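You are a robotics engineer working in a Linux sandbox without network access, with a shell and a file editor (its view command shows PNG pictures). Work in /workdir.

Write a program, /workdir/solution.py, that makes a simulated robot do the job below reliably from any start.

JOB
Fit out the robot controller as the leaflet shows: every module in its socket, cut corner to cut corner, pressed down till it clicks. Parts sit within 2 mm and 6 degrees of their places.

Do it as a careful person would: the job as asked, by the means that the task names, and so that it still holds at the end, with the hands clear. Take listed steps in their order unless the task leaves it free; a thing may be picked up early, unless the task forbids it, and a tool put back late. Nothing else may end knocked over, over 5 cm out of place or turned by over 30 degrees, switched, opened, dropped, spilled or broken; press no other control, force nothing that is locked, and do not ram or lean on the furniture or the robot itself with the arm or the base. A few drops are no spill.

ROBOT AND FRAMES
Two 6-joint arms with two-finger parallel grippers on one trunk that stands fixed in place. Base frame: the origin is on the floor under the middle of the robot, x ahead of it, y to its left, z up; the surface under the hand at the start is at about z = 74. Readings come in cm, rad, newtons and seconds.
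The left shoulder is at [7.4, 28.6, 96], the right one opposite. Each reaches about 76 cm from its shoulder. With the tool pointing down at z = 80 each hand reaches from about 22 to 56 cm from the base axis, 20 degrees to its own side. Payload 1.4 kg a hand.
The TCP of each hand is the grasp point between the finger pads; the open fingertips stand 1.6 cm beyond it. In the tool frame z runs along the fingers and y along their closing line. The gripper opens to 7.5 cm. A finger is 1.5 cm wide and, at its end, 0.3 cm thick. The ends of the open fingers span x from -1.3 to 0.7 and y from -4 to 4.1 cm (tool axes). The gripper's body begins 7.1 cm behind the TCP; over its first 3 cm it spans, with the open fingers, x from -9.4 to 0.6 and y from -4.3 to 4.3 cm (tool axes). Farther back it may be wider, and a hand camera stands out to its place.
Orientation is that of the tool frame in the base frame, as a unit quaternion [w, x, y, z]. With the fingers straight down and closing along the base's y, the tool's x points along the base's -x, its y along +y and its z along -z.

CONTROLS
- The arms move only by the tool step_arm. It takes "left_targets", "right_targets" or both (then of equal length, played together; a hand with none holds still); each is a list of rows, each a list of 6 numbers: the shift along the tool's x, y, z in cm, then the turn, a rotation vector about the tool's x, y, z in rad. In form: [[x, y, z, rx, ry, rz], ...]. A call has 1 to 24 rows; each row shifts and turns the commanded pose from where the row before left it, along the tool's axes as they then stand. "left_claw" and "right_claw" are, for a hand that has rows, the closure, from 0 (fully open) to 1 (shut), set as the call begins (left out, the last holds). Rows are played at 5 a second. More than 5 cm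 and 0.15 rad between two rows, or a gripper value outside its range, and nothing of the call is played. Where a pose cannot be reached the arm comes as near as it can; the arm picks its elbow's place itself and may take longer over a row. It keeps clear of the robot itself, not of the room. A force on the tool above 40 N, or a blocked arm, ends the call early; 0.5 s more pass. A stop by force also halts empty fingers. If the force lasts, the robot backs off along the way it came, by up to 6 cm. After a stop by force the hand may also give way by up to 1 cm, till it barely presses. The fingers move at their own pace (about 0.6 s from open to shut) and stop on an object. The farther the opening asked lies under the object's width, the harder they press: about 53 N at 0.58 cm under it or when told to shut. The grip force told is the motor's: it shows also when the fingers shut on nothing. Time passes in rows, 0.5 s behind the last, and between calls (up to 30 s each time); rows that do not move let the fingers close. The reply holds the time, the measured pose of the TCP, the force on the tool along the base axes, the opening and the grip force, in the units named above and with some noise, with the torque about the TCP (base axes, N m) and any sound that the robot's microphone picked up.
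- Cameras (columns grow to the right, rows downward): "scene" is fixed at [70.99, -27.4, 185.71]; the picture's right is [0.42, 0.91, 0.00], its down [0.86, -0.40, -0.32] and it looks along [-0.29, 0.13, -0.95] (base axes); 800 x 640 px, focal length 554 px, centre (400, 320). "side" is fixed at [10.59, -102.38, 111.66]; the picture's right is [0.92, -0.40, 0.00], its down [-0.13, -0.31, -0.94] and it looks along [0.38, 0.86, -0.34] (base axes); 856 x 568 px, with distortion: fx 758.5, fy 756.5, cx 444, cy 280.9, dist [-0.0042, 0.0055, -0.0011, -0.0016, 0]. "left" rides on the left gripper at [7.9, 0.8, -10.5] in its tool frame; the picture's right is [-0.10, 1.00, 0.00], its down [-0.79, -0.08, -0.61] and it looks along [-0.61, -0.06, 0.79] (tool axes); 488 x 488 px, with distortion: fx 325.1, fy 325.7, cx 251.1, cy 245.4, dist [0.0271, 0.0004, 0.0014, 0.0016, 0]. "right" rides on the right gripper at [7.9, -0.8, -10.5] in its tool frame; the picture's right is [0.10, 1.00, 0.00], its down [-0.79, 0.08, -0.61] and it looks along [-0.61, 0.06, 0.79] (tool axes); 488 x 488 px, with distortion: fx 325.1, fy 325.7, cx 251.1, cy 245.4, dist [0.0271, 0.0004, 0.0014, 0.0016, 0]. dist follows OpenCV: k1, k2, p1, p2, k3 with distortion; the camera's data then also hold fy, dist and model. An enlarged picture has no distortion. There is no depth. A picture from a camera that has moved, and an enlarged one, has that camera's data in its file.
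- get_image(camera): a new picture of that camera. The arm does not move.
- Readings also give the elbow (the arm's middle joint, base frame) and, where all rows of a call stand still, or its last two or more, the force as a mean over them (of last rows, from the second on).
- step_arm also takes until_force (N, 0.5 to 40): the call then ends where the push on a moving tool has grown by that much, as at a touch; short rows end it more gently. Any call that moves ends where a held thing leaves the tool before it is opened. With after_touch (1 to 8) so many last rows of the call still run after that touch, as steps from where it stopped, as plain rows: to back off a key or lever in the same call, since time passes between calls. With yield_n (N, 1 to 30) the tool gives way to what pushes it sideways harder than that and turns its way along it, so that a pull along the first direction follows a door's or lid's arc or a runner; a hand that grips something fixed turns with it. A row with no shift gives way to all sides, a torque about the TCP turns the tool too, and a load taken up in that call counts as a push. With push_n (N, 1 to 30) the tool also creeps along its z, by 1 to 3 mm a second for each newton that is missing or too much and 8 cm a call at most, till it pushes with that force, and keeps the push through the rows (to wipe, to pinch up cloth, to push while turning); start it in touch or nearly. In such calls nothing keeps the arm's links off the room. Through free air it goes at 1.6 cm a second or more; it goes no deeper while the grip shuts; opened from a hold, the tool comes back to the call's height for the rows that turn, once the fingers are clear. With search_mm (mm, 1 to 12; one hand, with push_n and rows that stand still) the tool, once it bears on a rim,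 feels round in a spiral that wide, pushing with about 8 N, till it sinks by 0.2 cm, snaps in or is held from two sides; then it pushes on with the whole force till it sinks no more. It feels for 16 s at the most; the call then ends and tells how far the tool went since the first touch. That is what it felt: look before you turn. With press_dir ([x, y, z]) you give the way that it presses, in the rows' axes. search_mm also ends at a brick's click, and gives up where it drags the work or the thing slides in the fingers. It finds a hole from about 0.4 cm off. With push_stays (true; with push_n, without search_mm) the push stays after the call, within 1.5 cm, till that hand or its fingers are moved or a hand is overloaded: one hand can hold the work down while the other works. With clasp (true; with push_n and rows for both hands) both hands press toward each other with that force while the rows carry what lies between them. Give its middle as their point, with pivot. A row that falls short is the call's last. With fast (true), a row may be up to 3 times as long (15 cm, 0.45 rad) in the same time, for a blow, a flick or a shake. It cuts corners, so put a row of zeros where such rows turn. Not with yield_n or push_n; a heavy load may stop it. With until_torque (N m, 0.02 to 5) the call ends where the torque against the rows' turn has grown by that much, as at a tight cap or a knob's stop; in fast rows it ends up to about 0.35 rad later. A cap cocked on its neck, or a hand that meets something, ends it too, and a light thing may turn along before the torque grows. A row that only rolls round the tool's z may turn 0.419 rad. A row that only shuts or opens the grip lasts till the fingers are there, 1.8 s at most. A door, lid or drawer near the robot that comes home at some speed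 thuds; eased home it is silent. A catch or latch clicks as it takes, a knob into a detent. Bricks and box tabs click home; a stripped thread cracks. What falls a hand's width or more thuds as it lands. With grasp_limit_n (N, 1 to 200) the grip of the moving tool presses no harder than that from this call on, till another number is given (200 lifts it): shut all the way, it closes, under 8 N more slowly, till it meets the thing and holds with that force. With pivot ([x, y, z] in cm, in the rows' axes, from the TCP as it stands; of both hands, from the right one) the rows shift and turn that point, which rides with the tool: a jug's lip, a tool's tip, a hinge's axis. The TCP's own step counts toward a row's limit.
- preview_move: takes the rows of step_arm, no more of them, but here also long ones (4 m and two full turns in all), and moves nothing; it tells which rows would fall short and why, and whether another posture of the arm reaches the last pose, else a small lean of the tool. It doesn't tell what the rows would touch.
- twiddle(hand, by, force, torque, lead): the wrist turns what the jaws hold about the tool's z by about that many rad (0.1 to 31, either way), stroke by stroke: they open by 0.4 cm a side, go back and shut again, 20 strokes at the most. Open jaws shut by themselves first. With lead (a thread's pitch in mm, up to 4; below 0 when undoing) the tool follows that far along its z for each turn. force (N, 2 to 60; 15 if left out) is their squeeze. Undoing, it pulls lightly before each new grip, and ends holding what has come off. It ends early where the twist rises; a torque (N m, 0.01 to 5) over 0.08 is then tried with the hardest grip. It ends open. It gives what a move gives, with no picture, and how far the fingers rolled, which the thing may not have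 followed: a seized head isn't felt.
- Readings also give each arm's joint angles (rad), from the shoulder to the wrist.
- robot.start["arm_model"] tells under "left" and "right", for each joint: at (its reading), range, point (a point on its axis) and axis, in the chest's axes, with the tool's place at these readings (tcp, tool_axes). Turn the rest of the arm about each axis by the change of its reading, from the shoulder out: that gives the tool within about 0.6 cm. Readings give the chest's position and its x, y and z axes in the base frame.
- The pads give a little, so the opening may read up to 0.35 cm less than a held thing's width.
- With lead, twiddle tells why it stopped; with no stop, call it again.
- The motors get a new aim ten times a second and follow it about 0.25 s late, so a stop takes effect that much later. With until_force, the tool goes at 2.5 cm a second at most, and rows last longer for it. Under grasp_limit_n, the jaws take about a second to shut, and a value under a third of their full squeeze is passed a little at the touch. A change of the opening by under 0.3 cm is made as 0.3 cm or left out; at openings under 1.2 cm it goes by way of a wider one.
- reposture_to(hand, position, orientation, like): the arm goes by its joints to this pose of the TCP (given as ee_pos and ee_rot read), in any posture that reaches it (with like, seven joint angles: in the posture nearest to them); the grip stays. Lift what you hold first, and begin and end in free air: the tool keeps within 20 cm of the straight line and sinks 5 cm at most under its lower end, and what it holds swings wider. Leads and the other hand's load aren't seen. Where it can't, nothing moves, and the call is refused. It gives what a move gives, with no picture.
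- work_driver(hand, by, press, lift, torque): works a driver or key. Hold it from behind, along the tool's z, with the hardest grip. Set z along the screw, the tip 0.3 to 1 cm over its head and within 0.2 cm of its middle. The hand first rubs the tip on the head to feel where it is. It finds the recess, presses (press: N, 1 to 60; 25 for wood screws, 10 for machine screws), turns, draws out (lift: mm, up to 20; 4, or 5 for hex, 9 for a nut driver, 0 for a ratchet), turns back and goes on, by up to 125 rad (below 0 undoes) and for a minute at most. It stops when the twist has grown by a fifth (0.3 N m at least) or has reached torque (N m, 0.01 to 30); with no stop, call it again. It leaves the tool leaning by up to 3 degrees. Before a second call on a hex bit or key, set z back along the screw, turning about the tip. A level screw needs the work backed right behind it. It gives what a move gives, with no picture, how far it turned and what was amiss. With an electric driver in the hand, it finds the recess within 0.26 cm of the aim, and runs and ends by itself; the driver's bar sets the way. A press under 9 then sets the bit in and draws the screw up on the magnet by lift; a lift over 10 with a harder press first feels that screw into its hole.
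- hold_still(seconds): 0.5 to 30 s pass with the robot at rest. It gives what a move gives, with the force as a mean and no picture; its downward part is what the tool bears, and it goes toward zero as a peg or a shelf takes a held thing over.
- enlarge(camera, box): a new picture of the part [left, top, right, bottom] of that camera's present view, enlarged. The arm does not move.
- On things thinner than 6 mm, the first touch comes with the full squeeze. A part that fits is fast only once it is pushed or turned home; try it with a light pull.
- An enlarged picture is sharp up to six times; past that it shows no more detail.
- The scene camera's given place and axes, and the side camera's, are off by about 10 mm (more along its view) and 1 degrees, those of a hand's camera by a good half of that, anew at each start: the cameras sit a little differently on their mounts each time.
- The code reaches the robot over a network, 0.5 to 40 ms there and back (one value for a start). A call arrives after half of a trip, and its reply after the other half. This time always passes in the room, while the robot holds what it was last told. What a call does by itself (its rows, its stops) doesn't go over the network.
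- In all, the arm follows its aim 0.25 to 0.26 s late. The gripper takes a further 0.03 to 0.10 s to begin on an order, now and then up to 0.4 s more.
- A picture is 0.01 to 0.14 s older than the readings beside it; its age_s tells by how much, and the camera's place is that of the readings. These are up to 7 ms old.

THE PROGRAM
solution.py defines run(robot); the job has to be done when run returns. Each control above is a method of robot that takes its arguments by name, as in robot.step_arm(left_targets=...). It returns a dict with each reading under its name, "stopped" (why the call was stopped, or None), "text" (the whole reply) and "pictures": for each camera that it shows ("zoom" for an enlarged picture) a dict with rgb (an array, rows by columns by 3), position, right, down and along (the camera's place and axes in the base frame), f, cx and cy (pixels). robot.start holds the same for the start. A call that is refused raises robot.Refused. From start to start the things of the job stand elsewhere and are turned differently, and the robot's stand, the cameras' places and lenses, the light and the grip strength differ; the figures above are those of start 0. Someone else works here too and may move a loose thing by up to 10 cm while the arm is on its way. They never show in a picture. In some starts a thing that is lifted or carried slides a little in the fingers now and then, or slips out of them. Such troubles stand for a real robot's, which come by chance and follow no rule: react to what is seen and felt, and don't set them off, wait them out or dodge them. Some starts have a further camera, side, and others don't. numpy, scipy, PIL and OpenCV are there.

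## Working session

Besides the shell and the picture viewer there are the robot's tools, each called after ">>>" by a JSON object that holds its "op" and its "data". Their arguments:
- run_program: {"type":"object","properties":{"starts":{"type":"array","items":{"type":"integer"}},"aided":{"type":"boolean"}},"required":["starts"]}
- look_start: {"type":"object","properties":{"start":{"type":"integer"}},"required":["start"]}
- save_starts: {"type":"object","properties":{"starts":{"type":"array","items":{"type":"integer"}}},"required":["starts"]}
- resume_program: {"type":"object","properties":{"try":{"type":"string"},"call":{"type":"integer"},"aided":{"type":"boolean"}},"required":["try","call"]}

Start 0 reads:
clock: 0.0
left_ee_pos: [26.8, 4.99, 101.04]
left_ee_rot: [0.0, 0.001, 1.0, -0.004]
left_contact_force: [-0.5, 0.1, 0.5]
left_ft_torque: [0.02, 0.0, 0.0]
left_opening: 7.5
left_grip_force: 0.0
left_joint angles: [0.778, 0.326, 0.0, 1.321, 1.487, 1.566, 0.778]
left_elbow: [13.51, 22.6, 121.01]
right_ee_pos: [31.99, -23.14, 97.0]
right_ee_rot: [0.001, 0.001, 1.0, 0.003]
right_contact_force: [0.0, -0.6, -0.4]
right_ft_torque: [0.0, 0.0, 0.02]
right_opening: 7.5
right_grip_force: 0.2
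right_joint angles: [0.22, 0.148, 0.0, 1.705, 1.286, 1.566, 0.222]
right_elbow: [11.8, -28.69, 122.1]
chest position: [0.01, 0.01, 95.99]
chest axes: [[1.0, -0.0002, 0.0], [0.0002, 1.0, 0.0], [0.0, 0.0, 1.0]]
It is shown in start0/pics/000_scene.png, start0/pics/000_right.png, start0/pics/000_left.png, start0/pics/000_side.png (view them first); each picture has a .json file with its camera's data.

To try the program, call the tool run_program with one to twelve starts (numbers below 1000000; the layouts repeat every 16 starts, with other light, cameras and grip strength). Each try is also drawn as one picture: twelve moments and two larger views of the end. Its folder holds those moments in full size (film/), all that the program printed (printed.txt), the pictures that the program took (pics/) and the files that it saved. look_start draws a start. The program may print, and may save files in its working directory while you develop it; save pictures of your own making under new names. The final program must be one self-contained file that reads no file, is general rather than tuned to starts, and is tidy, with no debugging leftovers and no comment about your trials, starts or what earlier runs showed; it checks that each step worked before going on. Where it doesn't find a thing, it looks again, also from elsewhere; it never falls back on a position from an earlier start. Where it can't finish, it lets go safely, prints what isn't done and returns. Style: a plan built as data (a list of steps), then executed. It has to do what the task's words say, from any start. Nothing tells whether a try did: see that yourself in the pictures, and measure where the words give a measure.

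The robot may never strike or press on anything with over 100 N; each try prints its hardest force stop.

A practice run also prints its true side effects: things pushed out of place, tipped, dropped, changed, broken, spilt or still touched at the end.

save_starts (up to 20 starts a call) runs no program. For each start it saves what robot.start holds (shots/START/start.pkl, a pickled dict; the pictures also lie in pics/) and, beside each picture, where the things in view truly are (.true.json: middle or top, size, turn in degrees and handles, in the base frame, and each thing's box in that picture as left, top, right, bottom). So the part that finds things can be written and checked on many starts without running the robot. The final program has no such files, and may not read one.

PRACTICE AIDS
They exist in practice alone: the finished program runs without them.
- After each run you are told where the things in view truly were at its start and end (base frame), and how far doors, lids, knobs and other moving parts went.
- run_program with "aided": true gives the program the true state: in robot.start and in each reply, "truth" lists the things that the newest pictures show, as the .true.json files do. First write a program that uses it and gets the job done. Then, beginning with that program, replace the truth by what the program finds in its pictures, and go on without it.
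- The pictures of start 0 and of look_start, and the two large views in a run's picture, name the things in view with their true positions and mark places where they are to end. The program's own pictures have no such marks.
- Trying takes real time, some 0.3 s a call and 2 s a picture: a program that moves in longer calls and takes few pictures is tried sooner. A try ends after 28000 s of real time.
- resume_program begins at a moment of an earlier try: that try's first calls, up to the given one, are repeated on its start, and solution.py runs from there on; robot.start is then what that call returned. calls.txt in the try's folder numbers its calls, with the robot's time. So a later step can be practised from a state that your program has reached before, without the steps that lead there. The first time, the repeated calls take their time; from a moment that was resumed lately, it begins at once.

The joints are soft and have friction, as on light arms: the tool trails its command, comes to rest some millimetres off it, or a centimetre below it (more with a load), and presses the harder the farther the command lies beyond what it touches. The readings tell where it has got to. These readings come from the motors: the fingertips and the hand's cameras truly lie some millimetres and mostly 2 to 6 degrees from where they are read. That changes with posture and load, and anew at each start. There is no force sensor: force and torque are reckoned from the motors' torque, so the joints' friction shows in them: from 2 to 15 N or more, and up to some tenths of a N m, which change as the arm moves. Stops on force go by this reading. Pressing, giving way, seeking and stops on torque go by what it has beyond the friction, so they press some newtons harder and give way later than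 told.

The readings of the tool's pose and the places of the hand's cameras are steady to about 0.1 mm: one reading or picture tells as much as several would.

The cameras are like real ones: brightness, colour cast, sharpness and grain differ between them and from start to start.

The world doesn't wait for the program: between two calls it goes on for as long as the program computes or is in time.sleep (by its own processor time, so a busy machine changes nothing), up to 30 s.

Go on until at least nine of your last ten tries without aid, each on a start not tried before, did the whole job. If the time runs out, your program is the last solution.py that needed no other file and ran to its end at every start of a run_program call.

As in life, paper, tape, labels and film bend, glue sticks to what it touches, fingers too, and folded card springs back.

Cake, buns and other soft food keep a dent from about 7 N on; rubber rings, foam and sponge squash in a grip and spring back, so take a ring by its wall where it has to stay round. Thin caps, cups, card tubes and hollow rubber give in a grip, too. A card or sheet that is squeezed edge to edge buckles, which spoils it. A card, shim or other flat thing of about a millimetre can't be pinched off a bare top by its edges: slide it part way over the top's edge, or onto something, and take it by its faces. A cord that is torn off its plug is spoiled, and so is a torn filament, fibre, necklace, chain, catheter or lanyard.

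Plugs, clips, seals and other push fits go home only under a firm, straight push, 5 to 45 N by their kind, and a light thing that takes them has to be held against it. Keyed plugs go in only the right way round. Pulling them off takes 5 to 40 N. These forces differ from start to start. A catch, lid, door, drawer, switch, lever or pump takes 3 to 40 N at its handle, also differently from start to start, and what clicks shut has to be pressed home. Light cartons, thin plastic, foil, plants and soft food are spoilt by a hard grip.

```bash
cd /workdir; ls -laR . | head -50; cat start0/pics/*.json
```

```text
.:
total 16
drwxr-xr-x  4 agent agent 4096 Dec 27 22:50 .
drwxr-xr-x 22 root  root  4096 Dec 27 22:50 ..
drwxr-xr-x  2 agent agent 4096 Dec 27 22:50 pics
drwxr-xr-x  3 agent agent 4096 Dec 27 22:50 start0

./pics:
total 8
drwxr-xr-x 2 agent agent 4096 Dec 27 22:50 .
drwxr-xr-x 4 agent agent 4096 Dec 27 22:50 ..

./start0:
total 12
drwxr-xr-x 3 agent agent 4096 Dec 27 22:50 .
drwxr-xr-x 4 agent agent 4096 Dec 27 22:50 ..
drwxr-xr-x 2 agent agent 4096 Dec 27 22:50 pics

./start0/pics:
total 2232
drwxr-xr-x 2 agent agent   4096 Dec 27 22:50 .
drwxr-xr-x 3 agent agent   4096 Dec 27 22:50 ..
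-rw-r--r-- 1 agent agent    271 Jan  1  1970 000_left.json
-rw-r--r-- 1 agent agent 359090 Jan  1  1970 000_left.png
-rw-r--r-- 1 agent agent    271 Jan  1  1970 000_right.json
-rw-r--r-- 1 agent agent 379453 Jan  1  1970 000_right.png
-rw-r--r-- 1 agent agent    195 Jan  1  1970 000_scene.json
-rw-r--r-- 1 agent agent 769715 Jan  1  1970 000_scene.png
-rw-r--r-- 1 agent agent    277 Jan  1  1970 000_side.json
-rw-r--r-- 1 agent agent 746644 Jan  1  1970 000_side.png
{"position": [18.95, 5.77, 111.52], "right": [0.099, 0.995, -0.009], "down": [0.7876, -0.0729, 0.6119], "along": [0.6082, -0.0677, -0.7909], "f": 325.1, "cx": 251.1, "cy": 245.4, "fy": 325.7, "dist": [0.0271, 0.0004, 0.0014, 0.0016, 0], "model": "radial", "age_s": 0.025}{"position": [24.08, -23.91, 107.5], "right": [-0.0965, 0.9953, 0.004], "down": [0.7873, 0.0739, 0.6122], "along": [0.609, 0.0622, -0.7907], "f": 325.1, "cx": 251.1, "cy": 245.4, "fy": 325.7, "dist": [0.0271, 0.0004, 0.0014, 0.0016, 0], "model": "radial", "age_s": 0.042}{"position": [70.99, -27.4, 185.71], "right": [0.4204, 0.9073, 0.0], "down": [0.8607, -0.3988, -0.3165], "along": [-0.2872, 0.1331, -0.9486], "f": 554.0, "cx": 400.0, "cy": 320.0, "age_s": 0.069}{"position": [10.59, -102.38, 111.66], "right": [0.9169, -0.3992, 0.0], "down": [-0.1348, -0.3095, -0.9413], "along": [0.3758, 0.863, -0.3376], "f": 758.5, "cx": 444.0, "cy": 280.9, "fy": 756.5, "dist": [-0.0042, 0.0055, -0.0011, -0.0016, 0], "model": "radial", "age_s": 0.064}
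```

View /workdir/start0/pics/000_scene.png

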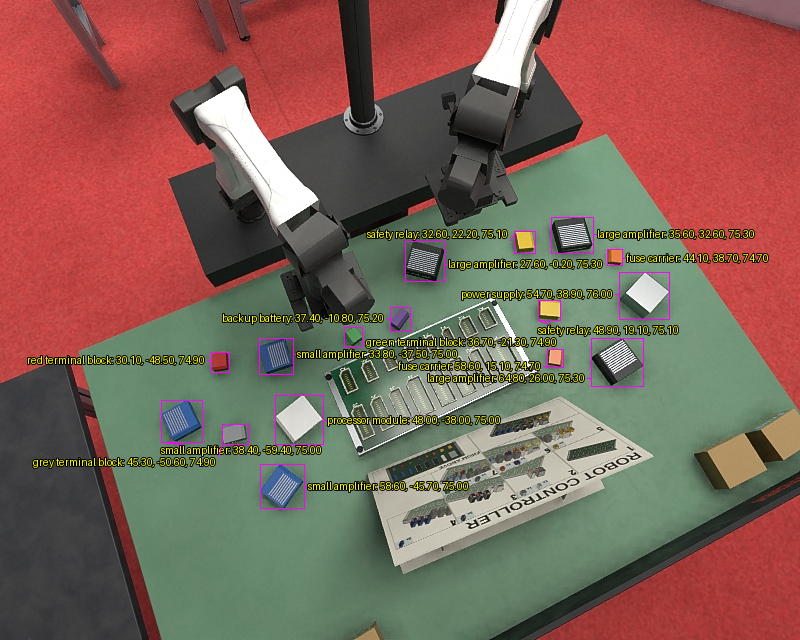

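View /workdir/start0/pics/000_right.png

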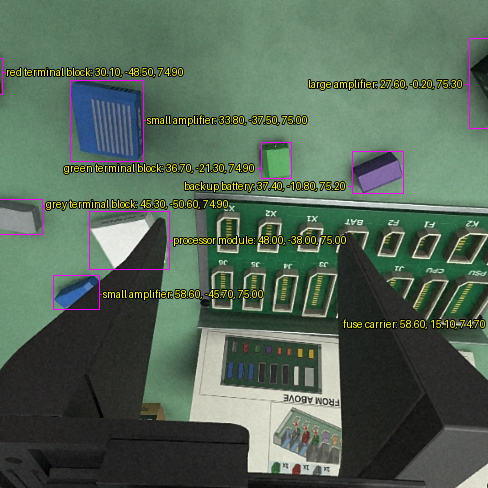

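View /workdir/start0/pics/000_left.png

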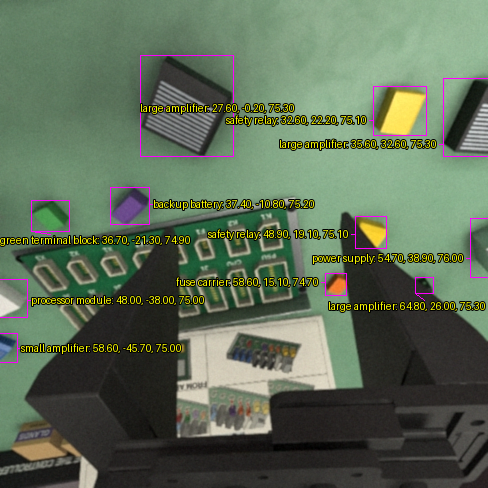

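View /workdir/start0/pics/000_side.png

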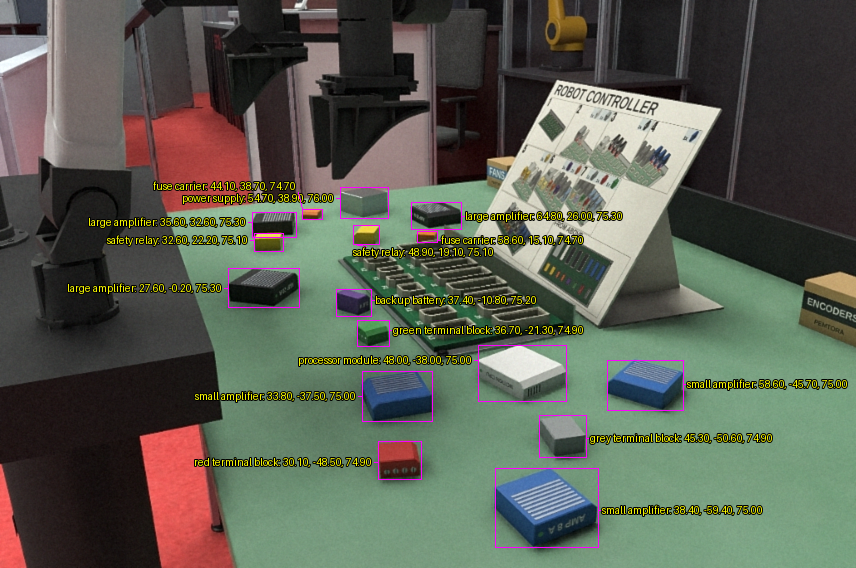

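>>> {"op": "save_starts", "data": {"starts": [0,1,2,3,4,5,6,7,8,9,10,11,12,13,14,15]}}

```text
shots/0: start.pkl, pics/000_scene.true.json, pics/000_right.true.json, pics/000_left.true.json, pics/000_side.true.json
shots/1: start.pkl, pics/000_scene.true.json, pics/000_right.true.json, pics/000_left.true.json, pics/000_side.true.json
shots/2: start.pkl, pics/000_scene.true.json, pics/000_right.true.json, pics/000_left.true.json, pics/000_side.true.json
shots/3: start.pkl, pics/000_scene.true.json, pics/000_right.true.json, pics/000_left.true.json, pics/000_side.true.json
shots/4: start.pkl, pics/000_scene.true.json, pics/000_right.true.json, pics/000_left.true.json, pics/000_side.true.json
shots/5: start.pkl, pics/000_scene.true.json, pics/000_right.true.json, pics/000_left.true.json, pics/000_side.true.json
shots/6: start.pkl, pics/000_scene.true.json, pics/000_right.true.json, pics/000_left.true.json, pics/000_side.true.json
shots/7: start.pkl, pics/000_scene.true.json, pics/000_right.true.json, pics/000_left.true.json, pics/000_side.true.json
shots/8: start.pkl, pics/000_scene.true.json, pics/000_right.true.json, pics/000_left.true.json, pics/000_side.true.json
shots/9: start.pkl, pics/000_scene.true.json, pics/000_right.true.json, pics/000_left.true.json, pics/000_side.true.json
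shots/10: start.pkl, pics/000_scene.true.json, pics/000_right.true.json, pics/000_left.true.json, pics/000_side.true.json
shots/11: start.pkl, pics/000_scene.true.json, pics/000_right.true.json, pics/000_left.true.json, pics/000_side.true.json
shots/12: start.pkl, pics/000_scene.true.json, pics/000_right.true.json, pics/000_left.true.json, pics/000_side.true.json
shots/13: start.pkl, pics/000_scene.true.json, pics/000_right.true.json, pics/000_left.true.json, pics/000_side.true.json
shots/14: start.pkl, pics/000_scene.true.json, pics/000_right.true.json, pics/000_left.true.json, pics/000_side.true.json
shots/15: start.pkl, pics/000_scene.true.json, pics/000_right.true.json, pics/000_left.true.json, pics/000_side.true.json
```

```bash
nproc; free -g; python3 -c "import sys,numpy,scipy,cv2,PIL; print(sys.version, numpy.__version__, scipy.__version__, cv2.__version__, PIL.__version__)"; pip list 2>/dev/null
```

```text
2
               total        used        free      shared  buff/cache   available
Mem:               3           0           3           0           0           3
Swap:              0           0           0
3.13.15 (main, Aug  5 2026, 12:25:43) [GCC 15.3.0] 2.3.5 1.16.1 4.12.0 12.3.0
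```

```bash
cd /workdir; ls shots/0 shots/0/pics shots/1/pics; cat shots/0/pics/000_scene.true.json; echo; python3 -c "
import pickle
d=pickle.load(open('shots/0/start.pkl','rb'))
for k,v in d.items():
    if k=='pictures':
        for c,p in v.items(): print(c,{a:(b if a!='rgb' else b.shape) for a,b in p.items()})
    else: print(k,':',v)
"
```

```text
shots/0:
pics
start.pkl

shots/0/pics:
000_left.json
000_left.png
000_left.true.json
000_right.json
000_right.png
000_right.true.json
000_scene.json
000_scene.png
000_scene.true.json
000_side.json
000_side.png
000_side.true.json

shots/1/pics:
000_left.json
000_left.png
000_left.true.json
000_right.json
000_right.png
000_right.true.json
000_scene.json
000_scene.png
000_scene.true.json
000_side.json
000_side.png
000_side.true.json
{"time_s": 0.0, "things": [{"name": "power supply", "centre": [54.7, 38.9, 76.0], "size": [4.0, 7.2, 6.4], "yaw": -101.0, "tilt": 90, "foot_top_z": [74.0, 78.0], "box": [619, 272, 669, 319]}, {"name": "processor module", "centre": [48.0, -38.0, 75.0], "size": [2.0, 7.2, 6.4], "yaw": 89.0, "tilt": 90, "foot_top_z": [74.0, 76.0], "box": [275, 395, 323, 444]}, {"name": "large amplifier", "centre": [27.6, -0.2, 75.3], "size": [2.6, 7.2, 7.0], "yaw": -147.0, "tilt": 90, "foot_top_z": [74.0, 76.6], "box": [405, 241, 444, 281]}, {"name": "small amplifier", "centre": [38.4, -59.4, 75.0], "size": [2.0, 6.0, 5.6], "yaw": 171.0, "tilt": 90, "foot_top_z": [74.0, 76.0], "box": [161, 400, 202, 442]}, {"name": "large amplifier", "centre": [64.8, 26.0, 75.3], "size": [2.6, 7.2, 7.0], "yaw": 79.0, "tilt": 90, "foot_top_z": [74.0, 76.6], "box": [591, 338, 643, 386]}, {"name": "small amplifier", "centre": [58.6, -45.7, 75.0], "size": [2.0, 6.0, 5.6], "yaw": -74.0, "tilt": 90, "foot_top_z": [74.0, 76.0], "box": [260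, 464, 304, 508]}, {"name": "large amplifier", "centre": [35.6, 32.6, 75.3], "size": [2.6, 7.2, 7.0], "yaw": -123.0, "tilt": 90, "foot_top_z": [74.0, 76.6], "box": [551, 217, 593, 253]}, {"name": "small amplifier", "centre": [33.8, -37.5, 75.0], "size": [2.0, 6.0, 5.6], "yaw": -20.0, "tilt": 90, "foot_top_z": [74.0, 76.0], "box": [259, 338, 293, 374]}, {"name": "safety relay", "centre": [32.6, 22.2, 75.1], "size": [2.2, 3.6, 4.2], "yaw": -120.0, "tilt": 90, "foot_top_z": [74.0, 76.2], "box": [514, 231, 535, 253]}, {"name": "fuse carrier", "centre": [58.6, 15.1, 74.7], "size": [1.4, 2.8, 3.2], "yaw": -135.0, "tilt": 90, "foot_top_z": [74.0, 75.4], "box": [547, 349, 563, 367]}, {"name": "safety relay", "centre": [48.9, 19.1, 75.1], "size": [2.2, 3.6, 4.2], "yaw": -41.0, "tilt": 90, "foot_top_z": [74.0, 76.2], "box": [538, 300, 560, 320]}, {"name": "fuse carrier", "centre": [44.1, 38.7, 74.7], "size": [1.4, 2.8, 3.2], "yaw": 48.0, "tilt": 90, "foot_top_z": [74.0, 75.4], "box": [607, 249, 622, 265]}, {"name": "backup battery", "centre": [37.4, -10.8, 75.2], "size": [2.4, 2.4, 4.0], "yaw": -156.0, "tilt": 90, "foot_top_z": [74.0, 76.4], "box": [390, 307, 410, 331]}, {"name": "green terminal block", "centre": [36.7, -21.3, 74.9], "size": [1.8, 2.7, 3.0], "yaw": 88.0, "tilt": 90, "foot_top_z": [74.0, 75.8], "box": [344, 327, 362, 346]}, {"name": "red terminal block", "centre": [30.1, -48.5, 74.9], "size": [1.8, 3.4, 3.0], "yaw": 143.0, "tilt": 90, "foot_top_z": [74.0, 75.8], "box": [211, 352, 229, 372]}, {"name": "grey terminal block", "centre": [45.3, -50.6, 74.9], "size": [1.8, 4.2, 3.0], "yaw": -131.0, "tilt": 90, "foot_top_z": [74.0, 75.8], "box": [222, 424, 248, 444]}]}
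stopped : None
text : clock: 0.0
left_ee_pos: [26.8, 4.99, 101.04]
left_ee_rot: [0.0, 0.001, 1.0, -0.004]
left_contact_force: [-0.5, 0.1, 0.5]
left_ft_torque: [0.02, 0.0, 0.0]
left_opening: 7.5
left_grip_force: 0.0
left_joint angles: [0.778, 0.326, 0.0, 1.321, 1.487, 1.566, 0.778]
left_elbow: [13.51, 22.6, 121.01]
right_ee_pos: [31.99, -23.14, 97.0]
right_ee_rot: [0.001, 0.001, 1.0, 0.003]
right_contact_force: [0.0, -0.6, -0.4]
right_ft_torque: [0.0, 0.0, 0.02]
right_opening: 7.5
right_grip_force: 0.2
right_joint angles: [0.22, 0.148, 0.0, 1.705, 1.286, 1.566, 0.222]
right_elbow: [11.8, -28.69, 122.1]
chest position: [0.01, 0.01, 95.99]
chest axes: [[1.0, -0.0002, 0.0], [0.0002, 1.0, 0.0], [0.0, 0.0, 1.0]]
clock : 0.0
left_ee_pos : [26.8, 4.99, 101.04]
left_ee_rot : [0.0, 0.001, 1.0, -0.004]
left_contact_force : [-0.5, 0.1, 0.5]
left_ft_torque : [0.02, 0.0, 0.0]
left_opening : 7.5
left_grip_force : 0.0
left_joint angles : [0.778, 0.326, 0.0, 1.321, 1.487, 1.566, 0.778]
left_elbow : [13.51, 22.6, 121.01]
right_ee_pos : [31.99, -23.14, 97.0]
right_ee_rot : [0.001, 0.001, 1.0, 0.003]
right_contact_force : [0.0, -0.6, -0.4]
right_ft_torque : [0.0, 0.0, 0.02]
right_opening : 7.5
right_grip_force : 0.2
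right_joint angles : [0.22, 0.148, 0.0, 1.705, 1.286, 1.566, 0.222]
right_elbow : [11.8, -28.69, 122.1]
chest position : [0.01, 0.01, 95.99]
chest axes : [[1.0, -0.0002, 0.0], [0.0002, 1.0, 0.0], [0.0, 0.0, 1.0]]
scene {'position': array([ 70.99, -27.4 , 185.71]), 'right': array([0.4204, 0.9073, 0.    ]), 'down': array([ 0.8607, -0.3988, -0.3165]), 'along': array([-0.2872,  0.1331, -0.9486]), 'f': 554.0, 'cx': 400.0, 'cy': 320.0, 'age_s': 0.069, 'rgb': (640, 800, 3)}
right {'position': array([ 24.08, -23.91, 107.5 ]), 'right': array([-0.0965,  0.9953,  0.004 ]), 'down': array([0.7873, 0.0739, 0.6122]), 'along': array([ 0.609 ,  0.0622, -0.7907]), 'f': 325.1, 'cx': 251.1, 'cy': 245.4, 'fy': 325.7, 'dist': array([0.0271, 0.0004, 0.0014, 0.0016, 0.    ]), 'model': 'radial', 'age_s': 0.042, 'rgb': (488, 488, 3)}
left {'position': array([ 18.95,   5.77, 111.52]), 'right': array([ 0.099,  0.995, -0.009]), 'down': array([ 0.7876, -0.0729,  0.6119]), 'along': array([ 0.6082, -0.0677, -0.7909]), 'f': 325.1, 'cx': 251.1, 'cy': 245.4, 'fy': 325.7, 'dist': array([0.0271, 0.0004, 0.0014, 0.0016, 0.    ]), 'model': 'radial', 'age_s': 0.025, 'rgb': (488, 488, 3)}
side {'position': array([  10.59, -102.38,  111.66]), 'right': array([ 0.9169, -0.3992,  0.    ]), 'down': array([-0.1348, -0.3095, -0.9413]), 'along': array([ 0.3758,  0.863 , -0.3376]), 'f': 758.5, 'cx': 444.0, 'cy': 280.9, 'fy': 756.5, 'dist': array([-0.0042,  0.0055, -0.0011, -0.0016,  0.    ]), 'model': 'radial', 'age_s': 0.064, 'rgb': (568, 856, 3)}
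arm_model : {'left': {'at': [0.77929, 0.3269, 0.0, 1.32191, 1.48685, 1.56539, 0.77772], 'range': [[-2.58309, 3.01942], [-1.53589, 2.05949], [0.0, 0.0], [0.03491, 3.05433], [-1.53589, 1.53589], [0.03491, 3.10669], [-2.05949, 2.05949]], 'point': [[6.0, 30.0, -4.09], [7.42, 28.59, 0.0], [7.42, 28.59, 0.0], [13.45, 22.64, 25.0], [31.16, 5.14, 29.08], [34.01, 2.34, 21.7], [31.2, 5.09, 18.15]], 'axis': [[0.0, 0.0, -1.0], [0.7027, 0.7115, 0.0], [0.0, 0.0, 0.0], [0.7027, 0.7115, 0.0], [0.7027, 0.7115, 0.0], [0.7114, -0.7027, 0.006], [-0.0005, 0.0081, 1.0]], 'slides': [False, False, False, False, False, False, False], 'tcp': [26.8, 4.99, 5.04], 'tool_axes': [[-1.0, 0.0015, -0.0005], [0.0015, 1.0, -0.0081], [0.0005, -0.0081, -1.0]]}, 'right': {'at': [0.22009, 0.14853, 0.0, 1.70484, 1.28578, 1.56643, 0.22096], 'range': [[-2.58309, 3.01942], [-1.53589, 2.05949], [0.0, 0.0], [0.03491, 3.05433], [-1.53589, 1.53589], [0.03491, 3.10669], [-2.05949, 2.05949]], 'point': [[6.0, -30.0, -4.09], [7.95, -29.56, 0.0], [7.95, -29.56, 0.0], [11.76, -28.71, 26.11], [36.35, -23.2, 25.04], [40.23, -22.34, 17.65], [36.38, -23.19, 14.11]], 'axis': [[0.0, 0.0, 1.0], [-0.2184, 0.9759, 0.0], [0.0, 0.0, 0.0], [-0.2184, 0.9759, 0.0], [-0.2184, 0.9759, 0.0], [-0.9759, -0.2184, -0.0024], [0.0014, 0.0048, -1.0]], 'slides': [False, False, False, False, False, False, False], 'tcp': [32.0, -23.12, 1.01], 'tool_axes': [[-1.0, 0.0009, -0.0014], [0.0009, 1.0, 0.0048], [0.0014, 0.0048, -1.0]]}}
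```

```bash
cd /workdir; mkdir -p v; python3 -c "
from PIL import Image
import os
for k in range(4):
    W=Image.new('RGB',(1600,1280))
    for j in range(4):
        W.paste(Image.open(f'shots/{k*4+j}/pics/000_scene.png'),((j%2)*800,(j//2)*640))
    W.save(f'v/sc{k}.png')
for s in range(16): print(s, os.path.exists(f'shots/{s}/pics/000_side.png'))
"
```

```text
0 True
1 True
2 True
3 True
4 True
5 True
6 True
7 True
8 True
9 True
10 True
11 True
12 True
13 True
14 True
15 True
```

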